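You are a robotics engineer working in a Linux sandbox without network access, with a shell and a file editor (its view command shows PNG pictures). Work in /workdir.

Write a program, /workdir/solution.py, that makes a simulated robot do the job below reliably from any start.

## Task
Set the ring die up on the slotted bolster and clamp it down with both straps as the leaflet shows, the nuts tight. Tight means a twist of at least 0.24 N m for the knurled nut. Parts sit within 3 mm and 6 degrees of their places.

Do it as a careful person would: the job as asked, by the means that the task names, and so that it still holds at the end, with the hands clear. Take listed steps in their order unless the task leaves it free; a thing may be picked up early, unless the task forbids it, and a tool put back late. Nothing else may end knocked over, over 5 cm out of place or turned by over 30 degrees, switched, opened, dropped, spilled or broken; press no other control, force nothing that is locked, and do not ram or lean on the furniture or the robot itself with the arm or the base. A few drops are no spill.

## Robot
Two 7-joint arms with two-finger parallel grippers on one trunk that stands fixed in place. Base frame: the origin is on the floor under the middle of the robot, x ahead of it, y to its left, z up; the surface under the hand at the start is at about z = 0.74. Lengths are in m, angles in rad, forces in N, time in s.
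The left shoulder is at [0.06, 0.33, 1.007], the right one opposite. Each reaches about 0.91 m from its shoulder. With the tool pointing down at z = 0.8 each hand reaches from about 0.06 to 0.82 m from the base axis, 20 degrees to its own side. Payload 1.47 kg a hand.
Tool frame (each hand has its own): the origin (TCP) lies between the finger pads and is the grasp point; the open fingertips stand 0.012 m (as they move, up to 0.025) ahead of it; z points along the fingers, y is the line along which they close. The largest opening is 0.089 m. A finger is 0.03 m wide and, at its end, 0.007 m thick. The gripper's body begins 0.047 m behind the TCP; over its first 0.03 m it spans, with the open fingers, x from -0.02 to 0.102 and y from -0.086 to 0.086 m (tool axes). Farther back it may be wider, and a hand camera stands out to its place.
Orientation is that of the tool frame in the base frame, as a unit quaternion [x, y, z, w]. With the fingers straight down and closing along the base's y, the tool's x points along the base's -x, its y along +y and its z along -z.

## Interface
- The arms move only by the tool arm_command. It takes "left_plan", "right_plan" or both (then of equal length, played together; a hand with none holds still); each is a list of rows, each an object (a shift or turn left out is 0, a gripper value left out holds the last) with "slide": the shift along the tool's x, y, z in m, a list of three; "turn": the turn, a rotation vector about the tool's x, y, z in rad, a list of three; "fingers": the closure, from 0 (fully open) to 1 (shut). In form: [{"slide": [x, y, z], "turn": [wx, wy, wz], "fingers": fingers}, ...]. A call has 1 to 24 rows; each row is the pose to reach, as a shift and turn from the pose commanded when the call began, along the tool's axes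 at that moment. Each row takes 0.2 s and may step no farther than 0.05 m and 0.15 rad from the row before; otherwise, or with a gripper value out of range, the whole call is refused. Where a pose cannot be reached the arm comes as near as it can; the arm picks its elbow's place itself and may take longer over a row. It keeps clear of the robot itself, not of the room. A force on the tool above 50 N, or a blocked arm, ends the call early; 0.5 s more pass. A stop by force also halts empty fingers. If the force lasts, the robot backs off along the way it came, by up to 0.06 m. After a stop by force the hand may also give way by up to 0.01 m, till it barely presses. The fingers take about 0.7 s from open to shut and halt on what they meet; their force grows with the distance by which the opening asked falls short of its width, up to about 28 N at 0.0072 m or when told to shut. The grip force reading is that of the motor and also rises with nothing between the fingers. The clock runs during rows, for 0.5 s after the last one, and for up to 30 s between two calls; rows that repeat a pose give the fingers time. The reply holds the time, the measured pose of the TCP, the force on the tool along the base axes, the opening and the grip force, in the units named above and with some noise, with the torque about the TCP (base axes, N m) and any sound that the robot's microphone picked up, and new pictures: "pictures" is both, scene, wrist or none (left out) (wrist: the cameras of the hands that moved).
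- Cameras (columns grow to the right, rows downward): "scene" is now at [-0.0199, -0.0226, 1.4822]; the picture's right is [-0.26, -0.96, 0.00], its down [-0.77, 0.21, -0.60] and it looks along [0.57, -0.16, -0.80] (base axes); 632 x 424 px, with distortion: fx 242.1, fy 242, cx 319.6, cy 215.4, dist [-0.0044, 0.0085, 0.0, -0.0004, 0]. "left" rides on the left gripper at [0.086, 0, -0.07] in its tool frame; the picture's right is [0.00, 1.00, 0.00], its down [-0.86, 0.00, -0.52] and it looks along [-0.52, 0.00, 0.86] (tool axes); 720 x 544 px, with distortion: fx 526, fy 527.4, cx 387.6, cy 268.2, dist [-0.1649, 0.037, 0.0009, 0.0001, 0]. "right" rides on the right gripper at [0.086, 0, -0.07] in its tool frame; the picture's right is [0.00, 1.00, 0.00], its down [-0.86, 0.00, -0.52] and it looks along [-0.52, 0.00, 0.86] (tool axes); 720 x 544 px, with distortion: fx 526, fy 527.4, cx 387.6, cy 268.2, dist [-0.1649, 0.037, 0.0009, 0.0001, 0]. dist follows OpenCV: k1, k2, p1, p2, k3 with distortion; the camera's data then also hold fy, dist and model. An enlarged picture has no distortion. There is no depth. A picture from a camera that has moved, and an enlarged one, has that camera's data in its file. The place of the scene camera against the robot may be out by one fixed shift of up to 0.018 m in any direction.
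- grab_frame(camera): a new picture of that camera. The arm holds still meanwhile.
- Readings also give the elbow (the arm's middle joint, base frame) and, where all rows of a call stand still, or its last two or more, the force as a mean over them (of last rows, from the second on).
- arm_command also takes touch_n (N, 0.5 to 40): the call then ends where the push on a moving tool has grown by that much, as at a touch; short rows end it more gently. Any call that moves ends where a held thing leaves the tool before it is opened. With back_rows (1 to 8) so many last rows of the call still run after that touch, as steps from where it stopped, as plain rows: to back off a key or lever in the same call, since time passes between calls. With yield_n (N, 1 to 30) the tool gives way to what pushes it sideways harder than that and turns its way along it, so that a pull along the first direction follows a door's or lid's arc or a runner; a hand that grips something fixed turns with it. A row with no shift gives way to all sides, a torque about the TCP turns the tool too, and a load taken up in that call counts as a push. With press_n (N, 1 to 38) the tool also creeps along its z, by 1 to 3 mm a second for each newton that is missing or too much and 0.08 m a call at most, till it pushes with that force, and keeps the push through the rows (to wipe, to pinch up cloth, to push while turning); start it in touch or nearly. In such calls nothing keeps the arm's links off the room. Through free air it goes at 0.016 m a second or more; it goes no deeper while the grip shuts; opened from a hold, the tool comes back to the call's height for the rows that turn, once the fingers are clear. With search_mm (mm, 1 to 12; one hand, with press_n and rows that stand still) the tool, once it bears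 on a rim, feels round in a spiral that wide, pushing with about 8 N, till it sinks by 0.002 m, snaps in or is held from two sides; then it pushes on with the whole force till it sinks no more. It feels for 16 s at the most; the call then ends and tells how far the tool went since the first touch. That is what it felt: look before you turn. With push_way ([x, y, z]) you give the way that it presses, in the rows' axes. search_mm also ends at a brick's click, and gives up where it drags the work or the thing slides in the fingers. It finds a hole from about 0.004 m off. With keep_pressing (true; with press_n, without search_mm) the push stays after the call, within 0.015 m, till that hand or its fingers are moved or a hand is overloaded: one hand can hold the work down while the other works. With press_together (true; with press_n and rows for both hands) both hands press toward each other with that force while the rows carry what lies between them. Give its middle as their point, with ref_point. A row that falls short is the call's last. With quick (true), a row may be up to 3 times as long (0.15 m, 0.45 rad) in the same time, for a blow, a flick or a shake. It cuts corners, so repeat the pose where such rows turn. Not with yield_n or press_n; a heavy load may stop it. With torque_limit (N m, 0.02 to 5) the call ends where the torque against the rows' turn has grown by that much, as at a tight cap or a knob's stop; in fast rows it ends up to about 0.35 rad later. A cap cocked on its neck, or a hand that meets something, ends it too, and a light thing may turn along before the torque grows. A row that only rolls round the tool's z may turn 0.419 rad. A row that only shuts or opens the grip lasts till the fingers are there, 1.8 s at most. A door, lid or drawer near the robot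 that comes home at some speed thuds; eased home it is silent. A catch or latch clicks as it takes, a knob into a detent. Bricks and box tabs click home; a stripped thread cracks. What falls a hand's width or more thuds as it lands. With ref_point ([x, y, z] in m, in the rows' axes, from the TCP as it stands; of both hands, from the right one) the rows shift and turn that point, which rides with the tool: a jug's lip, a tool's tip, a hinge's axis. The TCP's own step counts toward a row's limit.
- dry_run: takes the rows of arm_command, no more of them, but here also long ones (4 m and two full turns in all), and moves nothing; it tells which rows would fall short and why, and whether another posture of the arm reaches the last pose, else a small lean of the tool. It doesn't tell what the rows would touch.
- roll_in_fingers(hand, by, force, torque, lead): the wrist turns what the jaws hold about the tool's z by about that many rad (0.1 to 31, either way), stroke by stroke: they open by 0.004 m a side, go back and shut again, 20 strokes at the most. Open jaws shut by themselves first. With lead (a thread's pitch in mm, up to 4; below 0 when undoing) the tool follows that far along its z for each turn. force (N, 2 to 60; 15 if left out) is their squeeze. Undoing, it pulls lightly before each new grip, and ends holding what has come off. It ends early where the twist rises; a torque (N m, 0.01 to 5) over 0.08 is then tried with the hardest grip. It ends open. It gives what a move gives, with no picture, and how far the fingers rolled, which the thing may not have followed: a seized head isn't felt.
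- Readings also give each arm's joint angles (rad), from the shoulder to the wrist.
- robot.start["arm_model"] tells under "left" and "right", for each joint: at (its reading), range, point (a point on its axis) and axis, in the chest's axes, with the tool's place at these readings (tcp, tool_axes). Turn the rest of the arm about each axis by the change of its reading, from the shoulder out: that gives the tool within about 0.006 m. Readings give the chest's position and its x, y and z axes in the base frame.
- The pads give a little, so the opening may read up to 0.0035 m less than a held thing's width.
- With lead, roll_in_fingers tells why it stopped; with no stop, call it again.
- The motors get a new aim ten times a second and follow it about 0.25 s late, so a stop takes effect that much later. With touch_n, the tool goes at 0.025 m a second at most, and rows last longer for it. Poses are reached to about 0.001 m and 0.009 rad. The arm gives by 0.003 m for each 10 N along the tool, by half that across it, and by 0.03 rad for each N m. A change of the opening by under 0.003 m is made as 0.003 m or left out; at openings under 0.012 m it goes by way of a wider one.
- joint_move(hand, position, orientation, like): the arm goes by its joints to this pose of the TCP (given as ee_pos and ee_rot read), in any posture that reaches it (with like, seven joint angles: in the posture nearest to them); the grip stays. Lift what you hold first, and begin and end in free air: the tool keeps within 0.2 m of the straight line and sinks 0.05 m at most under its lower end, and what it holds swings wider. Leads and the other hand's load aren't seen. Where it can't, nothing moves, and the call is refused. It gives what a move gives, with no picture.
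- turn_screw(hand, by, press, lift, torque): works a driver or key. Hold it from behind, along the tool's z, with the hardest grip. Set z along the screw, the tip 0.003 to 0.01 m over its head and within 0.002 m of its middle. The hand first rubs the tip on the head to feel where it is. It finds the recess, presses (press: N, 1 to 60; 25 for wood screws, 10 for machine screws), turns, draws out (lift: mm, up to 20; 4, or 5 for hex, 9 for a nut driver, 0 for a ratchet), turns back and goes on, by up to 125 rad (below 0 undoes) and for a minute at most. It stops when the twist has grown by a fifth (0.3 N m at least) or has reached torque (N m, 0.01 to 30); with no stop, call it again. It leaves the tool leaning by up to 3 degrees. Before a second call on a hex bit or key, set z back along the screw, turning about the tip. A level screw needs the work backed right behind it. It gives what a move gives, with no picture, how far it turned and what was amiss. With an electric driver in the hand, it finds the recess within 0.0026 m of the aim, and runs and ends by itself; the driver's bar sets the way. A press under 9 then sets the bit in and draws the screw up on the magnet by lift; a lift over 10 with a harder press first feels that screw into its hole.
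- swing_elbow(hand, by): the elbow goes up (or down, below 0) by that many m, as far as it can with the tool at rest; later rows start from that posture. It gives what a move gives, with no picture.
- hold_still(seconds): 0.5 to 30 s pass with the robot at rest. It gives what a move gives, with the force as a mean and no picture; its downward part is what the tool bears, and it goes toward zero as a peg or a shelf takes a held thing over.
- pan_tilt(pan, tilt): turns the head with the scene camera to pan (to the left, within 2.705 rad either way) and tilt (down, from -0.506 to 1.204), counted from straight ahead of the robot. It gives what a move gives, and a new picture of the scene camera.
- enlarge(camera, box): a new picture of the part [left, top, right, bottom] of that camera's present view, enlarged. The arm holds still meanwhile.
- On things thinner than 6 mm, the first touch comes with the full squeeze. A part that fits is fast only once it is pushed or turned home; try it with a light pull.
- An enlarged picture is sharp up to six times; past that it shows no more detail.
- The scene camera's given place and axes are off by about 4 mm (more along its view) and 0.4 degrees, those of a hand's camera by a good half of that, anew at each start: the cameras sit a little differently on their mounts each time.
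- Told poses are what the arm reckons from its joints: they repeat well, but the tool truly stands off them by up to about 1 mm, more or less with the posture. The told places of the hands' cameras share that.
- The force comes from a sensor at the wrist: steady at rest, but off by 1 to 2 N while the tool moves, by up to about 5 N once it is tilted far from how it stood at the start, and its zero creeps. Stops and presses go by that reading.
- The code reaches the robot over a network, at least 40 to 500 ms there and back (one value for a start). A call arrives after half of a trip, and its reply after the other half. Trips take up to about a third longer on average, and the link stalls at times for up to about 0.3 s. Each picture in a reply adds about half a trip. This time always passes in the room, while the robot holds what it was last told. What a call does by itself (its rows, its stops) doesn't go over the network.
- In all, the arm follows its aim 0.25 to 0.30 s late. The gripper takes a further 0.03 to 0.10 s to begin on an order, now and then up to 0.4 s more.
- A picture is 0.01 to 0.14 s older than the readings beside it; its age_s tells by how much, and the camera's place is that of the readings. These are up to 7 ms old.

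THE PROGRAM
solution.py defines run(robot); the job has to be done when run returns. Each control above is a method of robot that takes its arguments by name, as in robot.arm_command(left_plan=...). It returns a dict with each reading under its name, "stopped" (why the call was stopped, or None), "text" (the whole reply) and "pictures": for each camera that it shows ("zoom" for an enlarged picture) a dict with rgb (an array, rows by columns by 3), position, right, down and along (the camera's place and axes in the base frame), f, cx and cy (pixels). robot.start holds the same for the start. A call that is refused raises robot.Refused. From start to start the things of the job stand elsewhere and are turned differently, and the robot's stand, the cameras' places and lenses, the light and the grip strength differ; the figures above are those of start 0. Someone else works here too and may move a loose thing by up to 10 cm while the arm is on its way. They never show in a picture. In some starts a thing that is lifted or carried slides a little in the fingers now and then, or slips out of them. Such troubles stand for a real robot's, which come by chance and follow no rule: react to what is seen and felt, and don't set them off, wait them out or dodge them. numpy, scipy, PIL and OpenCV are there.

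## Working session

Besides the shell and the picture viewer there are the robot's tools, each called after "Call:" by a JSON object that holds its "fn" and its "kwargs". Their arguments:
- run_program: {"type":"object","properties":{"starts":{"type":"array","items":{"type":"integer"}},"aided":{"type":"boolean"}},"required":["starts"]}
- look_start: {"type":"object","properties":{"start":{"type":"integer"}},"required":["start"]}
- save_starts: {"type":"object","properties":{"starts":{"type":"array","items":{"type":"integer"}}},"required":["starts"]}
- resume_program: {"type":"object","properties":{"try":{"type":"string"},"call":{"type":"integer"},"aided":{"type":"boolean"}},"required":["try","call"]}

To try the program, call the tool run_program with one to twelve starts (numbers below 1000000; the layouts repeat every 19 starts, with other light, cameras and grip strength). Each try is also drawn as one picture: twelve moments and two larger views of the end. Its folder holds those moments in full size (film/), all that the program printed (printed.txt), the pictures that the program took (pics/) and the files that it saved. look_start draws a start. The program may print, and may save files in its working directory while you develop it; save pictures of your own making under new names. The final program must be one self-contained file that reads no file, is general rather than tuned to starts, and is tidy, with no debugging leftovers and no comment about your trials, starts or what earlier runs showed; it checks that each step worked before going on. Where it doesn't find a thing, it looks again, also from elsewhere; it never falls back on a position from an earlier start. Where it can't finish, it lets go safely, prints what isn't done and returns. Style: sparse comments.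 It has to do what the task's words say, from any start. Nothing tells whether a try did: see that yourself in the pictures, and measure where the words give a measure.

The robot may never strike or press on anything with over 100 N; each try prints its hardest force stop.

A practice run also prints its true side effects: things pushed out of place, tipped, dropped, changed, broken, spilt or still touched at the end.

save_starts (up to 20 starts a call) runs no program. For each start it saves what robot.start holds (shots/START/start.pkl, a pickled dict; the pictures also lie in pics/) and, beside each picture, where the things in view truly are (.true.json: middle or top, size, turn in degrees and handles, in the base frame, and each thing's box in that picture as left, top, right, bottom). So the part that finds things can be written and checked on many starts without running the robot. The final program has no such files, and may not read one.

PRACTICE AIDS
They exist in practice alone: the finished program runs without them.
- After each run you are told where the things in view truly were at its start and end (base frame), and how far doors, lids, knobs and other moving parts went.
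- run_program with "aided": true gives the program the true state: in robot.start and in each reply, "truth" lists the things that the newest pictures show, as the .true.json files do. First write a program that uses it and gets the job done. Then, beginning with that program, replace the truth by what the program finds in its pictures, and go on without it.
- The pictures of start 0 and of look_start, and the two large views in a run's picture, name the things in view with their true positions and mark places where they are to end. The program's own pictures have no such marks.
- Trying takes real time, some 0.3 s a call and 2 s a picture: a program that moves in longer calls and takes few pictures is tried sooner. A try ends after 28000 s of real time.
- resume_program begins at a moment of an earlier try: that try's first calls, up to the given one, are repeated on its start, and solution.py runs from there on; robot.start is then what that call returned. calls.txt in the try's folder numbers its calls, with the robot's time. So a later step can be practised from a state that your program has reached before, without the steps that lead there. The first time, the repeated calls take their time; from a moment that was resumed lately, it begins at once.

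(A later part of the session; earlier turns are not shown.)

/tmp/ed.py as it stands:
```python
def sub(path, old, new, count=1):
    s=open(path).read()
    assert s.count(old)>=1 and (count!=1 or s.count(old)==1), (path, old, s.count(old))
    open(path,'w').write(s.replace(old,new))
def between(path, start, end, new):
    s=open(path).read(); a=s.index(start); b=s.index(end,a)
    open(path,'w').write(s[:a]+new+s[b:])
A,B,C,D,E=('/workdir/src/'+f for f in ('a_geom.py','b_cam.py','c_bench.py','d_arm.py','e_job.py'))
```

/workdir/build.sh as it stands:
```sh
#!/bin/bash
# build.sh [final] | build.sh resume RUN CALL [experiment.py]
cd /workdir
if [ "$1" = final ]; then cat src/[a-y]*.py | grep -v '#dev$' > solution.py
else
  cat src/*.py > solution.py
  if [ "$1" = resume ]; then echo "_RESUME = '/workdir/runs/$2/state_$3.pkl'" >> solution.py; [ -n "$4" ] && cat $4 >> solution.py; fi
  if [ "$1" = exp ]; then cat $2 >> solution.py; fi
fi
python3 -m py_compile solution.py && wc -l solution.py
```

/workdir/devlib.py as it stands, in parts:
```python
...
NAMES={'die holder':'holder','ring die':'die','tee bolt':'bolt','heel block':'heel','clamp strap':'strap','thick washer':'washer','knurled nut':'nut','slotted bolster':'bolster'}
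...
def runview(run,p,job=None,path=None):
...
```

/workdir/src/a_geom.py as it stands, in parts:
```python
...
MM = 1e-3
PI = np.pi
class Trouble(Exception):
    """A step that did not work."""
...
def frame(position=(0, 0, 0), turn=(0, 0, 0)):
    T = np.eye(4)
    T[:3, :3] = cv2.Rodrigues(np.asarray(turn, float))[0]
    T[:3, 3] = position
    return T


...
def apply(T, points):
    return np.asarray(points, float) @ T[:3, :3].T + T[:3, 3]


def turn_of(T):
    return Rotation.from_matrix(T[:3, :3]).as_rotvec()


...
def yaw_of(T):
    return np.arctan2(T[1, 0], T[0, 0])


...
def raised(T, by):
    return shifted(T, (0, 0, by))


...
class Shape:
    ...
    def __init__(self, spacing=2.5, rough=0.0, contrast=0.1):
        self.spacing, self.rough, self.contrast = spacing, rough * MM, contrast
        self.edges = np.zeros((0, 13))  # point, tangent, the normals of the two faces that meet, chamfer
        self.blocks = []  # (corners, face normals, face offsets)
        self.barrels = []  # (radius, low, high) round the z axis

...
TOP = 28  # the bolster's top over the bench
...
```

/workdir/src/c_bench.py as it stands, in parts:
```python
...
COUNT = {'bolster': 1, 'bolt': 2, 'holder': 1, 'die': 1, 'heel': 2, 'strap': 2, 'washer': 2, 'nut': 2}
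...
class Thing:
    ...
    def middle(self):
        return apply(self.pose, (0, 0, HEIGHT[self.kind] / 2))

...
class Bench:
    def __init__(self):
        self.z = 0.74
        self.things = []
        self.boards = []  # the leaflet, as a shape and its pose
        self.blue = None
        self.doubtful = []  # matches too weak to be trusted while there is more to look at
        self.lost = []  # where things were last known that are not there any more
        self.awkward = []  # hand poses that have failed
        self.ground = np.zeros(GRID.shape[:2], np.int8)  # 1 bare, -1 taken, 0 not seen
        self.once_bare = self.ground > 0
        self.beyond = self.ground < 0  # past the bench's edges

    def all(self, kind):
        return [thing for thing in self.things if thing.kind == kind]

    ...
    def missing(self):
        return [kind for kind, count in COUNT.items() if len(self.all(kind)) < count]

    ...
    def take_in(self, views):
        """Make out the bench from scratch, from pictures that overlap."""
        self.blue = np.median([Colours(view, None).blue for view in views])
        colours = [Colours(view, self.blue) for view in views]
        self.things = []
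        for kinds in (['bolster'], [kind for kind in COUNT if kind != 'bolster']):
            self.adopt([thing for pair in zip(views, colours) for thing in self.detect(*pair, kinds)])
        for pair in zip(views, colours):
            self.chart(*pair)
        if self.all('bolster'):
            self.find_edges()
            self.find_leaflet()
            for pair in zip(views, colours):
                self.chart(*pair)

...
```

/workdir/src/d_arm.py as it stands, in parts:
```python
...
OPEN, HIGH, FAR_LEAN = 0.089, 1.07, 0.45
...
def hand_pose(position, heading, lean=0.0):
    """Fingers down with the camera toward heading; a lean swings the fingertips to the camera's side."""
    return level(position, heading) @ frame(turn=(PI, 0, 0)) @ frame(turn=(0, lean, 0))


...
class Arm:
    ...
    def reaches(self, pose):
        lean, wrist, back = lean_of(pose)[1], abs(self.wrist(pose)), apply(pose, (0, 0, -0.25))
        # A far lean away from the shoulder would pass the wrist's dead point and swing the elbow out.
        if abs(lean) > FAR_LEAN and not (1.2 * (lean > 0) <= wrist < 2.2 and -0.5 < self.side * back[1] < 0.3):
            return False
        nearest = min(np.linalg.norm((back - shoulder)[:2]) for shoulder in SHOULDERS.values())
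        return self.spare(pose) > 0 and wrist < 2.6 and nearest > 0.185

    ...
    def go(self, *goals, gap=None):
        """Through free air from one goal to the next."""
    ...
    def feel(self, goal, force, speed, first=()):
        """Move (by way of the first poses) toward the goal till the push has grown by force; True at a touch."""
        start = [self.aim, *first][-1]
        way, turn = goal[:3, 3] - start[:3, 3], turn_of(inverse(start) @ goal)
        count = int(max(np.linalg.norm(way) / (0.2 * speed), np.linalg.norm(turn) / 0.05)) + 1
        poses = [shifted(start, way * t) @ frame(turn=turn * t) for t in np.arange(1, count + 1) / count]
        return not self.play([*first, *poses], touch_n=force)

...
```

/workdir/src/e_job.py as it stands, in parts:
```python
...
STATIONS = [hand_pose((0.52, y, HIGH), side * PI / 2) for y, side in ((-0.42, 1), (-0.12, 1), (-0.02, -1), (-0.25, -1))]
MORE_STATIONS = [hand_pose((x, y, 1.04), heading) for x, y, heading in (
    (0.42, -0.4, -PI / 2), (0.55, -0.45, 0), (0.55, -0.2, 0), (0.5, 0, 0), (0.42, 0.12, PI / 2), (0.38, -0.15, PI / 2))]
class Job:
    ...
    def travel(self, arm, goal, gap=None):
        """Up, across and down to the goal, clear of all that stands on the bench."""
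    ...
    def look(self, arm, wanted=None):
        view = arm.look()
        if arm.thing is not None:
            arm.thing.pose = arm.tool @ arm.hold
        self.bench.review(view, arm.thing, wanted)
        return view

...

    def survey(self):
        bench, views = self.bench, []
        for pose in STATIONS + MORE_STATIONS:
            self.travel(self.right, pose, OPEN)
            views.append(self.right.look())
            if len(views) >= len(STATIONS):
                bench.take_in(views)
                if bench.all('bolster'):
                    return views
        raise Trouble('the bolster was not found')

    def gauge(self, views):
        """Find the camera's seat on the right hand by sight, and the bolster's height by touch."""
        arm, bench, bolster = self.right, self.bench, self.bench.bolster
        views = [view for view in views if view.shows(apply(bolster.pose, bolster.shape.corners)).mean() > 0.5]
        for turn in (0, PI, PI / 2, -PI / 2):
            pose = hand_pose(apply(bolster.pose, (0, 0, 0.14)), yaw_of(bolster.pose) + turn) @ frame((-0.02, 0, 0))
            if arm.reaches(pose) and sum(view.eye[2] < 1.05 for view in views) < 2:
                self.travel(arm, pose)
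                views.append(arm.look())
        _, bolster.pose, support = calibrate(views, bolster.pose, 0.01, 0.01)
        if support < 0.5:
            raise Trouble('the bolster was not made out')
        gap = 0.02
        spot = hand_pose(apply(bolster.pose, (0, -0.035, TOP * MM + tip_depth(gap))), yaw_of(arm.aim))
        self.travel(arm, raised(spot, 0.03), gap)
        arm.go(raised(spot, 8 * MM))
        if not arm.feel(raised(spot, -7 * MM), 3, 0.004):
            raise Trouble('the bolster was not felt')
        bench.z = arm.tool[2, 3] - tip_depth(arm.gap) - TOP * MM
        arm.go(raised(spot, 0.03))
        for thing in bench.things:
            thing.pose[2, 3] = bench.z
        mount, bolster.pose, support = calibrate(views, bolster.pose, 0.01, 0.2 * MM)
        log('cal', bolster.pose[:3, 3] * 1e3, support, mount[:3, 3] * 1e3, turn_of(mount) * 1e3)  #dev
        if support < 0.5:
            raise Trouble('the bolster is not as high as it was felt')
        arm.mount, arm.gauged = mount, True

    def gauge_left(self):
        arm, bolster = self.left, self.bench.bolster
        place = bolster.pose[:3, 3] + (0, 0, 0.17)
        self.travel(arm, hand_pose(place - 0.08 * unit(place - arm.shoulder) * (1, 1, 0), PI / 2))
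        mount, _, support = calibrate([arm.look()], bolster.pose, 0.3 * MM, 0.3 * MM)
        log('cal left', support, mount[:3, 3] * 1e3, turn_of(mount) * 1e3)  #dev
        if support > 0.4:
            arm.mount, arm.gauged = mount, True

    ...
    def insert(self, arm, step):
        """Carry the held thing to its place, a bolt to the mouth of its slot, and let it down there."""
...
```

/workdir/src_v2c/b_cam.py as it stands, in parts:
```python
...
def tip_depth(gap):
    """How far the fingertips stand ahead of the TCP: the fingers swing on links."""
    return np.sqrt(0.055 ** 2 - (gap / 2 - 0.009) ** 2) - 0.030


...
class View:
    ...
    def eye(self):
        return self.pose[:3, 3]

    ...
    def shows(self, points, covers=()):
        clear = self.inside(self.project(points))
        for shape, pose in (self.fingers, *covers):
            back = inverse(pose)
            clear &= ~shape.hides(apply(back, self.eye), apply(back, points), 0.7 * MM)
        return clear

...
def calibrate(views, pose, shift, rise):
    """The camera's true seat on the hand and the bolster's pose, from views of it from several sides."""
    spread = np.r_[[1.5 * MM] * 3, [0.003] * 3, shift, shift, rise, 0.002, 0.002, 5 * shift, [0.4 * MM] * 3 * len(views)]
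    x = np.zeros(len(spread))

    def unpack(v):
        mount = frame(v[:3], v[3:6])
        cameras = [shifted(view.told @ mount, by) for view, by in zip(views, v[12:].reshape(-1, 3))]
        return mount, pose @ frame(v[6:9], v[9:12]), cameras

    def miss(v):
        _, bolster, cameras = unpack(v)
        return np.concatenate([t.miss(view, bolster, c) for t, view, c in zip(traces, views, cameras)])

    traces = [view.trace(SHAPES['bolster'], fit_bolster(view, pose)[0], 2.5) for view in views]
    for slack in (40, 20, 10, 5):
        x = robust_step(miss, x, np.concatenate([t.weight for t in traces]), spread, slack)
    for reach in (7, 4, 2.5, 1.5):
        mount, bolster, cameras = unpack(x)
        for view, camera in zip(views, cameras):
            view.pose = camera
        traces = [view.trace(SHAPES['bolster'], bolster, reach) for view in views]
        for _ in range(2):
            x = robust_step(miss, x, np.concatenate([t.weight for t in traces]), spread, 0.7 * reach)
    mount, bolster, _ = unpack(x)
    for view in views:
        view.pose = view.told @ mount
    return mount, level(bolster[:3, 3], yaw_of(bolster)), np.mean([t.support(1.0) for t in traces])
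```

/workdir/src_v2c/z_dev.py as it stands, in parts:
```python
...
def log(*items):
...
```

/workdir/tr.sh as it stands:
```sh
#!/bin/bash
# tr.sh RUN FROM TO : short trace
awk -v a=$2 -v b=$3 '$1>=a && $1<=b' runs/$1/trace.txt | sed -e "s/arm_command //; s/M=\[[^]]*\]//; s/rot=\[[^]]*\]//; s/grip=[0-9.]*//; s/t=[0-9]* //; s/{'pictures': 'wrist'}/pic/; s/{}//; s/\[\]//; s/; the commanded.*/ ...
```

```bash
cd /workdir && ./tr.sh 031_start114 24 31 170; echo; head -12 runs/031_start121/log.txt | cut -c1-120;  ./tr.sh 031_start121 15 20 170; ./tr.sh 031_start121 36 39 170;  ./tr.sh 031_start121 54 58 170; echo; awk '$1>=160 && $1<=205' runs/031_start117/log.txt | cut -c1-100
```

```text
24 p7 right {'touch_n': 6} pos=[ 391.8 -212.8 810. ] F=[-0.1, -0.1, -0.1] q=[-0.47 -0.13 0.83 2.66 0.18 0.58 -1.4 ] gap=22.9 
25 p7 right pos=[ 392. -212.7 810.2] F=[0.3, 0.0, 0.0] q=[-0.47 -0.13 0.83 2.66 0.18 0.58 -1.4 ] gap=9.5 
26 p8 right pic pos=[ 392. -212.7 810.2] F=[0.1, -0.2, 0.2] q=[-0.47 -0.13 0.83 2.66 0.18 0.58 -1.4 ] gap=9.5 
27 p8 right pos=[ 468.5 -244.6 878.2] F=[-0.2, -0.1, 0.0] q=[-0.53 -0.06 0.73 2.37 0.06 0.83 -1.42] gap=21.6 the held thing left the tool [('heard', 'thud, thud, thud')]
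28 p8 right pos=[ 468.5 -244.7 878.2] F=[-0.2, -0.1, 0.1] q=[-0.53 -0.06 0.73 2.37 0.06 0.83 -1.42] gap=21.6 
29 p8 right pos=[ 468.6 -244.9 948.6] F=[0.3, 0.0, -0.1] q=[-0.58 -0.21 0.75 2.26 0.17 1.05 -1.5 ] gap=21.6 
30 p8 right pos=[ 432.7 -180.6 940.3] F=[0.0, -0.1, 0.2] q=[-0.48 -0.29 0.81 2.33 0.24 1.03 -1.39] gap=88.7 
31 p9 right pic pos=[ 432.8 -180.7 940.3] F=[-0.1, -0.1, 0.3] q=[-0.48 -0.29 0.81 2.33 0.24 1.03 -1.39] gap=88.7 

19 p6 TROUBLE the bolster was not felt
38 p12 TROUBLE the bolster was not felt
58 p18 cal [ 439.3 -160.3  740.4] 0.82 [ 0.2 -1.2  6.4] [0.9 3.6 1.6]
60 p19 lost bolt [ 265.5 -143.2  740.3]
60 p19 see bolt [-0.3  1.8  0. ]  0.29
60 p19 lost bolt [292.6 -56.7 740.3]
60 p19 found bolt [299.3 -57.3 776.3] [ 0.  0. 10.] 0.78
60 p19 found bolt [ 273.1 -142.   776.3] [ 0.  0. 10.] 0.69
60 p19 TROUBLE the bolt does not lie as it did
64 p20 see bolt [ 0.1 -0.2  0. ]  0.78
67 p20 grip bolt room 6.00 gap 9.50 lean [0. 0. 0.] -1.24
68 p21  in hand [0.3 0.1] -7.60 0.72 9.50
15 p5 right pos=[ 436.2 -180.6 880. ] F=[-0.1, 0.1, -0.2] q=[ 0.27 -0.09 0.11 2.41 0.01 0.82 -1.2 ] gap=88.9 
16 p6 right pic pos=[ 436.2 -180.6 880. ] F=[0.0, 0.2, -0.1] q=[ 0.27 -0.09 0.11 2.41 0.01 0.82 -1.2 ] gap=88.9 
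17 p6 right pos=[ 404. -159.8 830.2] F=[0.0, -0.1, 0.0] q=[ 0.31 -0.05 0.15 2.54 0.01 0.65 -1.12] gap=19.9 
18 p6 right pos=[ 404. -160.1 807.6] F=[-0.1, 0.2, 0.0] q=[ 0.3 0.01 0.15 2.55 -0. 0.58 -1.11] gap=19.9 
19 p6 right {'touch_n': 3} pos=[ 404.6 -159.8 793.2] F=[0.2, -0.1, 1.4] q=[ 0.3 0.06 0.15 2.56 -0.02 0.53 -1.1 ] gap=19.9 
20 p6 right pos=[ 404.4 -159.8 793.2] F=[-0.2, 0.0, 1.6] q=[ 0.3 0.05 0.15 2.56 -0.02 0.53 -1.1 ] gap=19.9 
36 p12 right pos=[ 403.7 -160.8 829.9] F=[0.0, 0.0, 0.1] q=[ 0.54 -0.05 -0.09 2.54 -0.01 0.65 -1.11] gap=19.6 
37 p12 right pos=[ 404.5 -160.5 807.7] F=[-0.1, 0.1, 0.5] q=[ 0.54 0.01 -0.08 2.55 0. 0.58 -1.11] gap=19.6 
38 p12 right {'touch_n': 3} pos=[ 404.2 -160.5 793.3] F=[0.2, -1.4, 3.2] q=[ 0.54 0.05 -0.08 2.56 0.01 0.53 -1.12] gap=19.6 
39 p12 right pos=[ 403.8 -160.5 793.3] F=[0.0, 0.1, 0.6] q=[ 0.54 0.05 -0.08 2.56 0.01 0.53 -1.12] gap=19.6 
54 p18 right pic pos=[ 435.6 -180.5 880.2] F=[-0.3, 0.2, 0.2] q=[ 0.92 -0.11 -0.53 2.41 -0.07 0.83 -1.13] gap=88.9 
55 p18 right pos=[ 403.8 -160.4 829.7] F=[-0.2, 0.0, 0.2] q=[ 0.94 -0.05 -0.49 2.54 -0.04 0.65 -1.08] gap=19.6 
56 p18 right pos=[ 404.6 -160.4 807.3] F=[-0.1, 0.2, 0.4] q=[ 0.94 0.02 -0.48 2.55 0.02 0.58 -1.12] gap=19.6 
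57 p18 right {'touch_n': 3} pos=[ 404.9 -159.8 793.3] F=[-0.3, 0.0, 0.1] q=[ 0.94 0.06 -0.47 2.55 0.06 0.53 -1.15] gap=19.6 stopped in row 19 : the force on the tool chan
58 p18 right pos=[ 403.8 -161.4 829.3] F=[0.1, 0.2, 0.3] q=[ 0.93 -0.06 -0.48 2.55 -0.04 0.64 -1.08] gap=19.6 

160 p43  wring [ 0.4  0.  -1.4] [ 0.5 -0.1 -0.8]
161 p43  wring [ 0.7 -0.1 -1.6] [0.4 0.6 2. ]
162 p43  wring [ 0.1 -0.2 -2.3] [ 0.  -0.1  2.3]
163 p43  wring [ 1.   0.7 -2.2] [0.9 1.1 3.3]
164 p43  wring [ 0.2 -0.1 -3. ] [-1.2  0.2  4.4]
165 p43  down [ 0.9  0.4 15. ] [0. 0.] [0.2 1.3 2. ] 30.00
167 p43  wring [ 0.4  0.7 -2.2] [ 0.5 -0.2 -1.4]
168 p43  wring [ 0.3  0.4 -3.4] [ 0.2 -0.3 -0.7]
169 p43  down [ 0.3  0.  14.7] [-0.4 -0.2] [-0.3  0.1  0.4] 30.00
171 p43  wring [-0.2  0.5 -2.2] [ 0.4  0.1 -1.8]
172 p43  wring [-0.1  0.4 -3.4] [ 0.2  0.3 -0.6]
173 p43  down [-1.1 -0.5 14.6] [-0.9 -0.4] [-0.1  0.1  0.1] 30.00
175 p43  wring [ 0.2 -0.1 -2.3] [ 0.1  0.  -1.7]
176 p43  wring [ 0.4 -0.1 -3.5] [ 0.4  0.8 -0.9]
177 p43  down [-0.3 -0.5 14.5] [-0.5 -0.3] [ 0.2  0.1 -0.5] 30.00
178 p43 TROUBLE the die did not go in
184 p44 put down [ 0.1  1.5 -1.3] lean [ 0. -0.  0.] 1.77
187 p45 see die [ 0.8 -0.8  0. ]  0.78
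191 p46 see die [-0.   0.1  0. ]  0.76
194 p46 grip die room 6.00 gap 29.60 lean [0. 0. 0.] 1.74
195 p47  in hand [-0.  -0.6] 0.02 0.64 29.60
197 p48  in hand [-0.7 -0.1] 0.01 0.67 29.60
197 p48  guide [ 0.2  9.3 28. ] 0.96
199 p48  wring [ 0.3  0.  -1.7] [0.1 0.1 0.6]
200 p48  wring [-0.2 -0.3 -2.2] [-0.3  0.4  2.7]
201 p48  wring [-0.3 -0.4 -4.7] [-2.4  0.1 -1.7]
202 p48  rub [-0.6 -0.1  7.1] [ 0.2 -0.1 -1.4]
203 p48  down [-0.3  0.9 -0.3] [0. 0.] [-2.5  1.8  3. ] 28.90
```

```bash
cd /workdir && python3 - <<'E'
import glob,re,numpy as np
R=[]
for f in sorted(glob.glob('runs/0[123]*/log.txt')):
    for l in open(f):
        m=re.match(r'\d+ p\d+ cal \[([^\]]*)\] ([\d.]+) \[([^\]]*)\] \[([^\]]*)\]',l)
        if m: R.append((f.split('/')[1].split('_')[1],*[float(x) for x in (m.group(1).split()[2]+' '+m.group(2)+' '+m.group(3)+' '+m.group(4)).split()])); break
R=list({r[0]:r for r in R}.values())
A=np.array([r[1:] for r in R]); print(len(A),'mean',A.mean(0).round(2),'\nstd',A.std(0).round(2),'\nmin',A.min(0),'\nmax',A.max(0))
E
grep -l "was not felt\|not made out\|as high as" runs/*/log.txt
```

```text
37 mean [ 7.4031e+02  8.5000e-01 -2.2000e-01 -2.1000e-01  9.2000e-01 -1.0800e+00
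  1.2800e+00  3.8000e-01] 
std [0.38 0.04 1.02 1.   2.56 1.99 1.86 1.32] 
min [ 7.39e+02  6.60e-01 -2.10e+00 -2.80e+00 -5.10e+00 -6.10e+00 -2.70e+00
 -2.00e+00] 
max [741.1   0.9   2.8   2.2   6.4   2.2   4.6   3.7]
runs/031_start121/log.txt
```

```bash
cd /workdir && python3 - <<'E'
exec(open('/tmp/ed.py').read())
sub(B,"spread = np.r_[[1.5 * MM] * 3, [0.003] * 3, shift, shift, rise, 0.002, 0.002, 5 * shift, [0.4 * MM] * 3 * len(views)]",
"""spread = np.r_[1.3 * MM, 1.3 * MM, 3 * MM, [0.003] * 3, shift, shift, rise, 0.002, 0.002, 5 * shift,
                   [0.4 * MM] * 3 * len(views)]""")
sub(C,"""    def __init__(self):
        self.z = 0.74
        self.things = []
""","""    def __init__(self, bolster=None):
        self.z = bolster.pose[2, 3] if bolster else 0.74
        self.things = [bolster] if bolster else []
""")
sub(C,"""        self.things = []
        for kinds in (['bolster'], [kind for kind in COUNT if kind != 'bolster']):
""","""        for kinds in ([] if self.things else ['bolster'], [kind for kind in COUNT if kind != 'bolster']):
""")
sub(C,'''"""Make out the bench from scratch, from pictures that overlap."""''','''"""Make out the bench from pictures that overlap."""''')
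between(E,"    def survey(self):","    def gauge_left(self):",'''    def survey(self):
        views = []
        for pose in STATIONS + MORE_STATIONS:
            self.travel(self.right, pose, OPEN)
            views.append(self.right.look())
            if len(views) >= len(STATIONS):
                self.bench = Bench()
                self.bench.take_in(views)
                if self.bench.all('bolster'):
                    return views
        raise Trouble('the bolster was not found')

    def gauge(self, overviews):
        """Find the camera's seat on the right hand by sight and the bolster's height by touch, and map the bench."""
        arm, bolster = self.right, self.bench.bolster
        views = [view for view in overviews if view.shows(apply(bolster.pose, bolster.shape.corners)).mean() > 0.5]
        for turn in (0, PI, PI / 2, -PI / 2):
            pose = hand_pose(apply(bolster.pose, (0, 0, 0.14)), yaw_of(bolster.pose) + turn) @ frame((-0.02, 0, 0))
            if arm.reaches(pose) and sum(view not in overviews for view in views) < 2:
                self.travel(arm, pose)
                views.append(arm.look())
        _, bolster.pose, support = calibrate(views, bolster.pose, 0.01, 0.01)
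        if support < 0.5:
            raise Trouble('the bolster was not made out')
        gap = 0.02
        spot = hand_pose(apply(bolster.pose, (0, -0.035, TOP * MM + tip_depth(gap))), yaw_of(arm.aim))
        self.travel(arm, raised(spot, 0.03), gap)
        arm.go(raised(spot, 0.015))
        if not arm.feel(raised(spot, -0.018), 3, 0.004):
            raise Trouble('the bolster was not felt')
        log('felt', (arm.tool - spot)[2, 3] * 1e3)  #dev
        bolster.pose[2, 3] = arm.tool[2, 3] - tip_depth(arm.gap) - TOP * MM
        arm.go(raised(spot, 0.04))
        mount, bolster.pose, support = calibrate(views, bolster.pose, 0.01, 0.2 * MM)
        log('cal', bolster.pose[:3, 3] * 1e3, support, mount[:3, 3] * 1e3, turn_of(mount) * 1e3)  #dev
        if support < 0.5:
            raise Trouble('the bolster is not as high as it was felt')
        arm.mount, arm.gauged = mount, True
        for view in overviews:
            view.pose = view.told @ mount
        self.bench = Bench(bolster)
        self.bench.take_in(overviews)

''')
E
cat /tmp/cal.py | head -40
```

```text
import sys; sys.path.insert(0,'/workdir')
from devlib import *
from multiprocessing import Pool
def one(run):
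    ref=[l for l in open(f'runs/{run}/log.txt') if ' cal [' in l][-1]
    xyz=np.array(re.findall(r'\[([^\]]*)\]',ref)[0].split(),float)*MM
    rng=np.random.default_rng(1); out=[]
    class J: left=right=type('A',(),{'mount':np.eye(4)})
    for k in range(3):
        V=[runview(run,p,J) for p in range(1,7)]
        pose=level(xyz+(*rng.uniform(-6,6,2)*MM,0),-PI/2+rng.uniform(-.01,.01)); pose[2,3]=0.74
        V=[v for v in V if v.shows(apply(pose,SHAPES['bolster'].corners)).mean()>0.5]
        m,b,s=calibrate(V,pose,0.01,0.01); out.append((np.linalg.norm(b[:2,3]-xyz[:2])*1e3,s))
    return run,np.round(np.max(out,0)[0],1),np.round(np.min(out,0)[1],2)
runs=[os.path.basename(d) for d in sorted(glob.glob('runs/020_*')+glob.glob('runs/027_*')+glob.glob('runs/018_*'))]
with Pool(4) as p: print(' '.join(f'{r}:{e}/{s}' for r,e,s in p.map(one,runs)))
```

```bash
cd /workdir && cat > /tmp/cal2.py <<'E'
import sys; sys.path.insert(0,'/workdir')
from devlib import *
from multiprocessing import Pool
def one(run):
    ref=[l for l in open(f'runs/{run}/log.txt') if ' cal [' in l][-1]
    xyz=np.array(re.findall(r'\[([^\]]*)\]',ref)[0].split(),float)*MM
    class J: left=right=type('A',(),{'mount':np.eye(4)})
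    V=[runview(run,p,J) for p in range(1,7)]
    T={}
    for l in open(f'runs/{run}/truth.txt'):
        p,t=json.loads(l)
        if p<=4:
            for x in t:
                if x[0] in NAMES: T[tuple(x[1])]=NAMES[x[0]]
    def err(b): return round(1e3*max(min(np.linalg.norm(t.middle[:2]-np.array(c[:2])) for c,k in T.items() if k==t.kind) for t in b.things),1)
    b=Bench(); b.take_in(V[:4]); bol=b.bolster; e0=err(b); m0=b.missing()
    W=[v for v in V if v.shows(apply(bol.pose,bol.shape.corners)).mean()>0.5]
    _,bol.pose,s=calibrate(W,bol.pose,0.01,0.01); dz=bol.pose[2,3]-xyz[2]
    bol.pose[2,3]=xyz[2]; m,bol.pose,s=calibrate(W,bol.pose,0.01,0.2*MM)
    for v in V: v.pose=v.told@m
    b=Bench(bol); b.take_in(V[:4])
    return run,round(dz*1e3,1),e0,m0,err(b),b.missing(),len(b.boards)
runs=[os.path.basename(d) for d in sorted(glob.glob('runs/031_*')+glob.glob('runs/030_*'))]
with Pool(2) as p:
    for r in p.imap(one,runs): print(*r)
E
export OMP_NUM_THREADS=1 OPENBLAS_NUM_THREADS=1; time python3 /tmp/cal2.py
```

```text
030_start103 3.3 4.9 [] 1.3 [] 1
030_start104 -2.0 6.4 [] 2.9 [] 1
030_start105 -2.5 5.8 [] 1.5 [] 1
030_start108 2.3 4.2 [] 1.4 [] 1
030_start110 2.0 4.6 [] 1.4 [] 1
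030_start112 2.4 5.6 [] 3.8 [] 1
031_start114 0.2 3.9 [] 1.9 [] 1
031_start115 -2.2 4.0 [] 2.3 [] 1
031_start117 0.2 3.6 [] 2.5 [] 1
031_start118 1.7 5.2 [] 1.7 [] 1
031_start120 2.4 2.8 [] 1.9 [] 1
031_start121 4.1 7.1 ['heel'] 1.1 ['heel'] 1
real	1m48.357s
user	3m31.227s
sys	0m1.650s
```

```bash
cd /workdir && ./build.sh; rm -rf src_v2d; cp -r src src_v2d
```

```text
1794 solution.py
```

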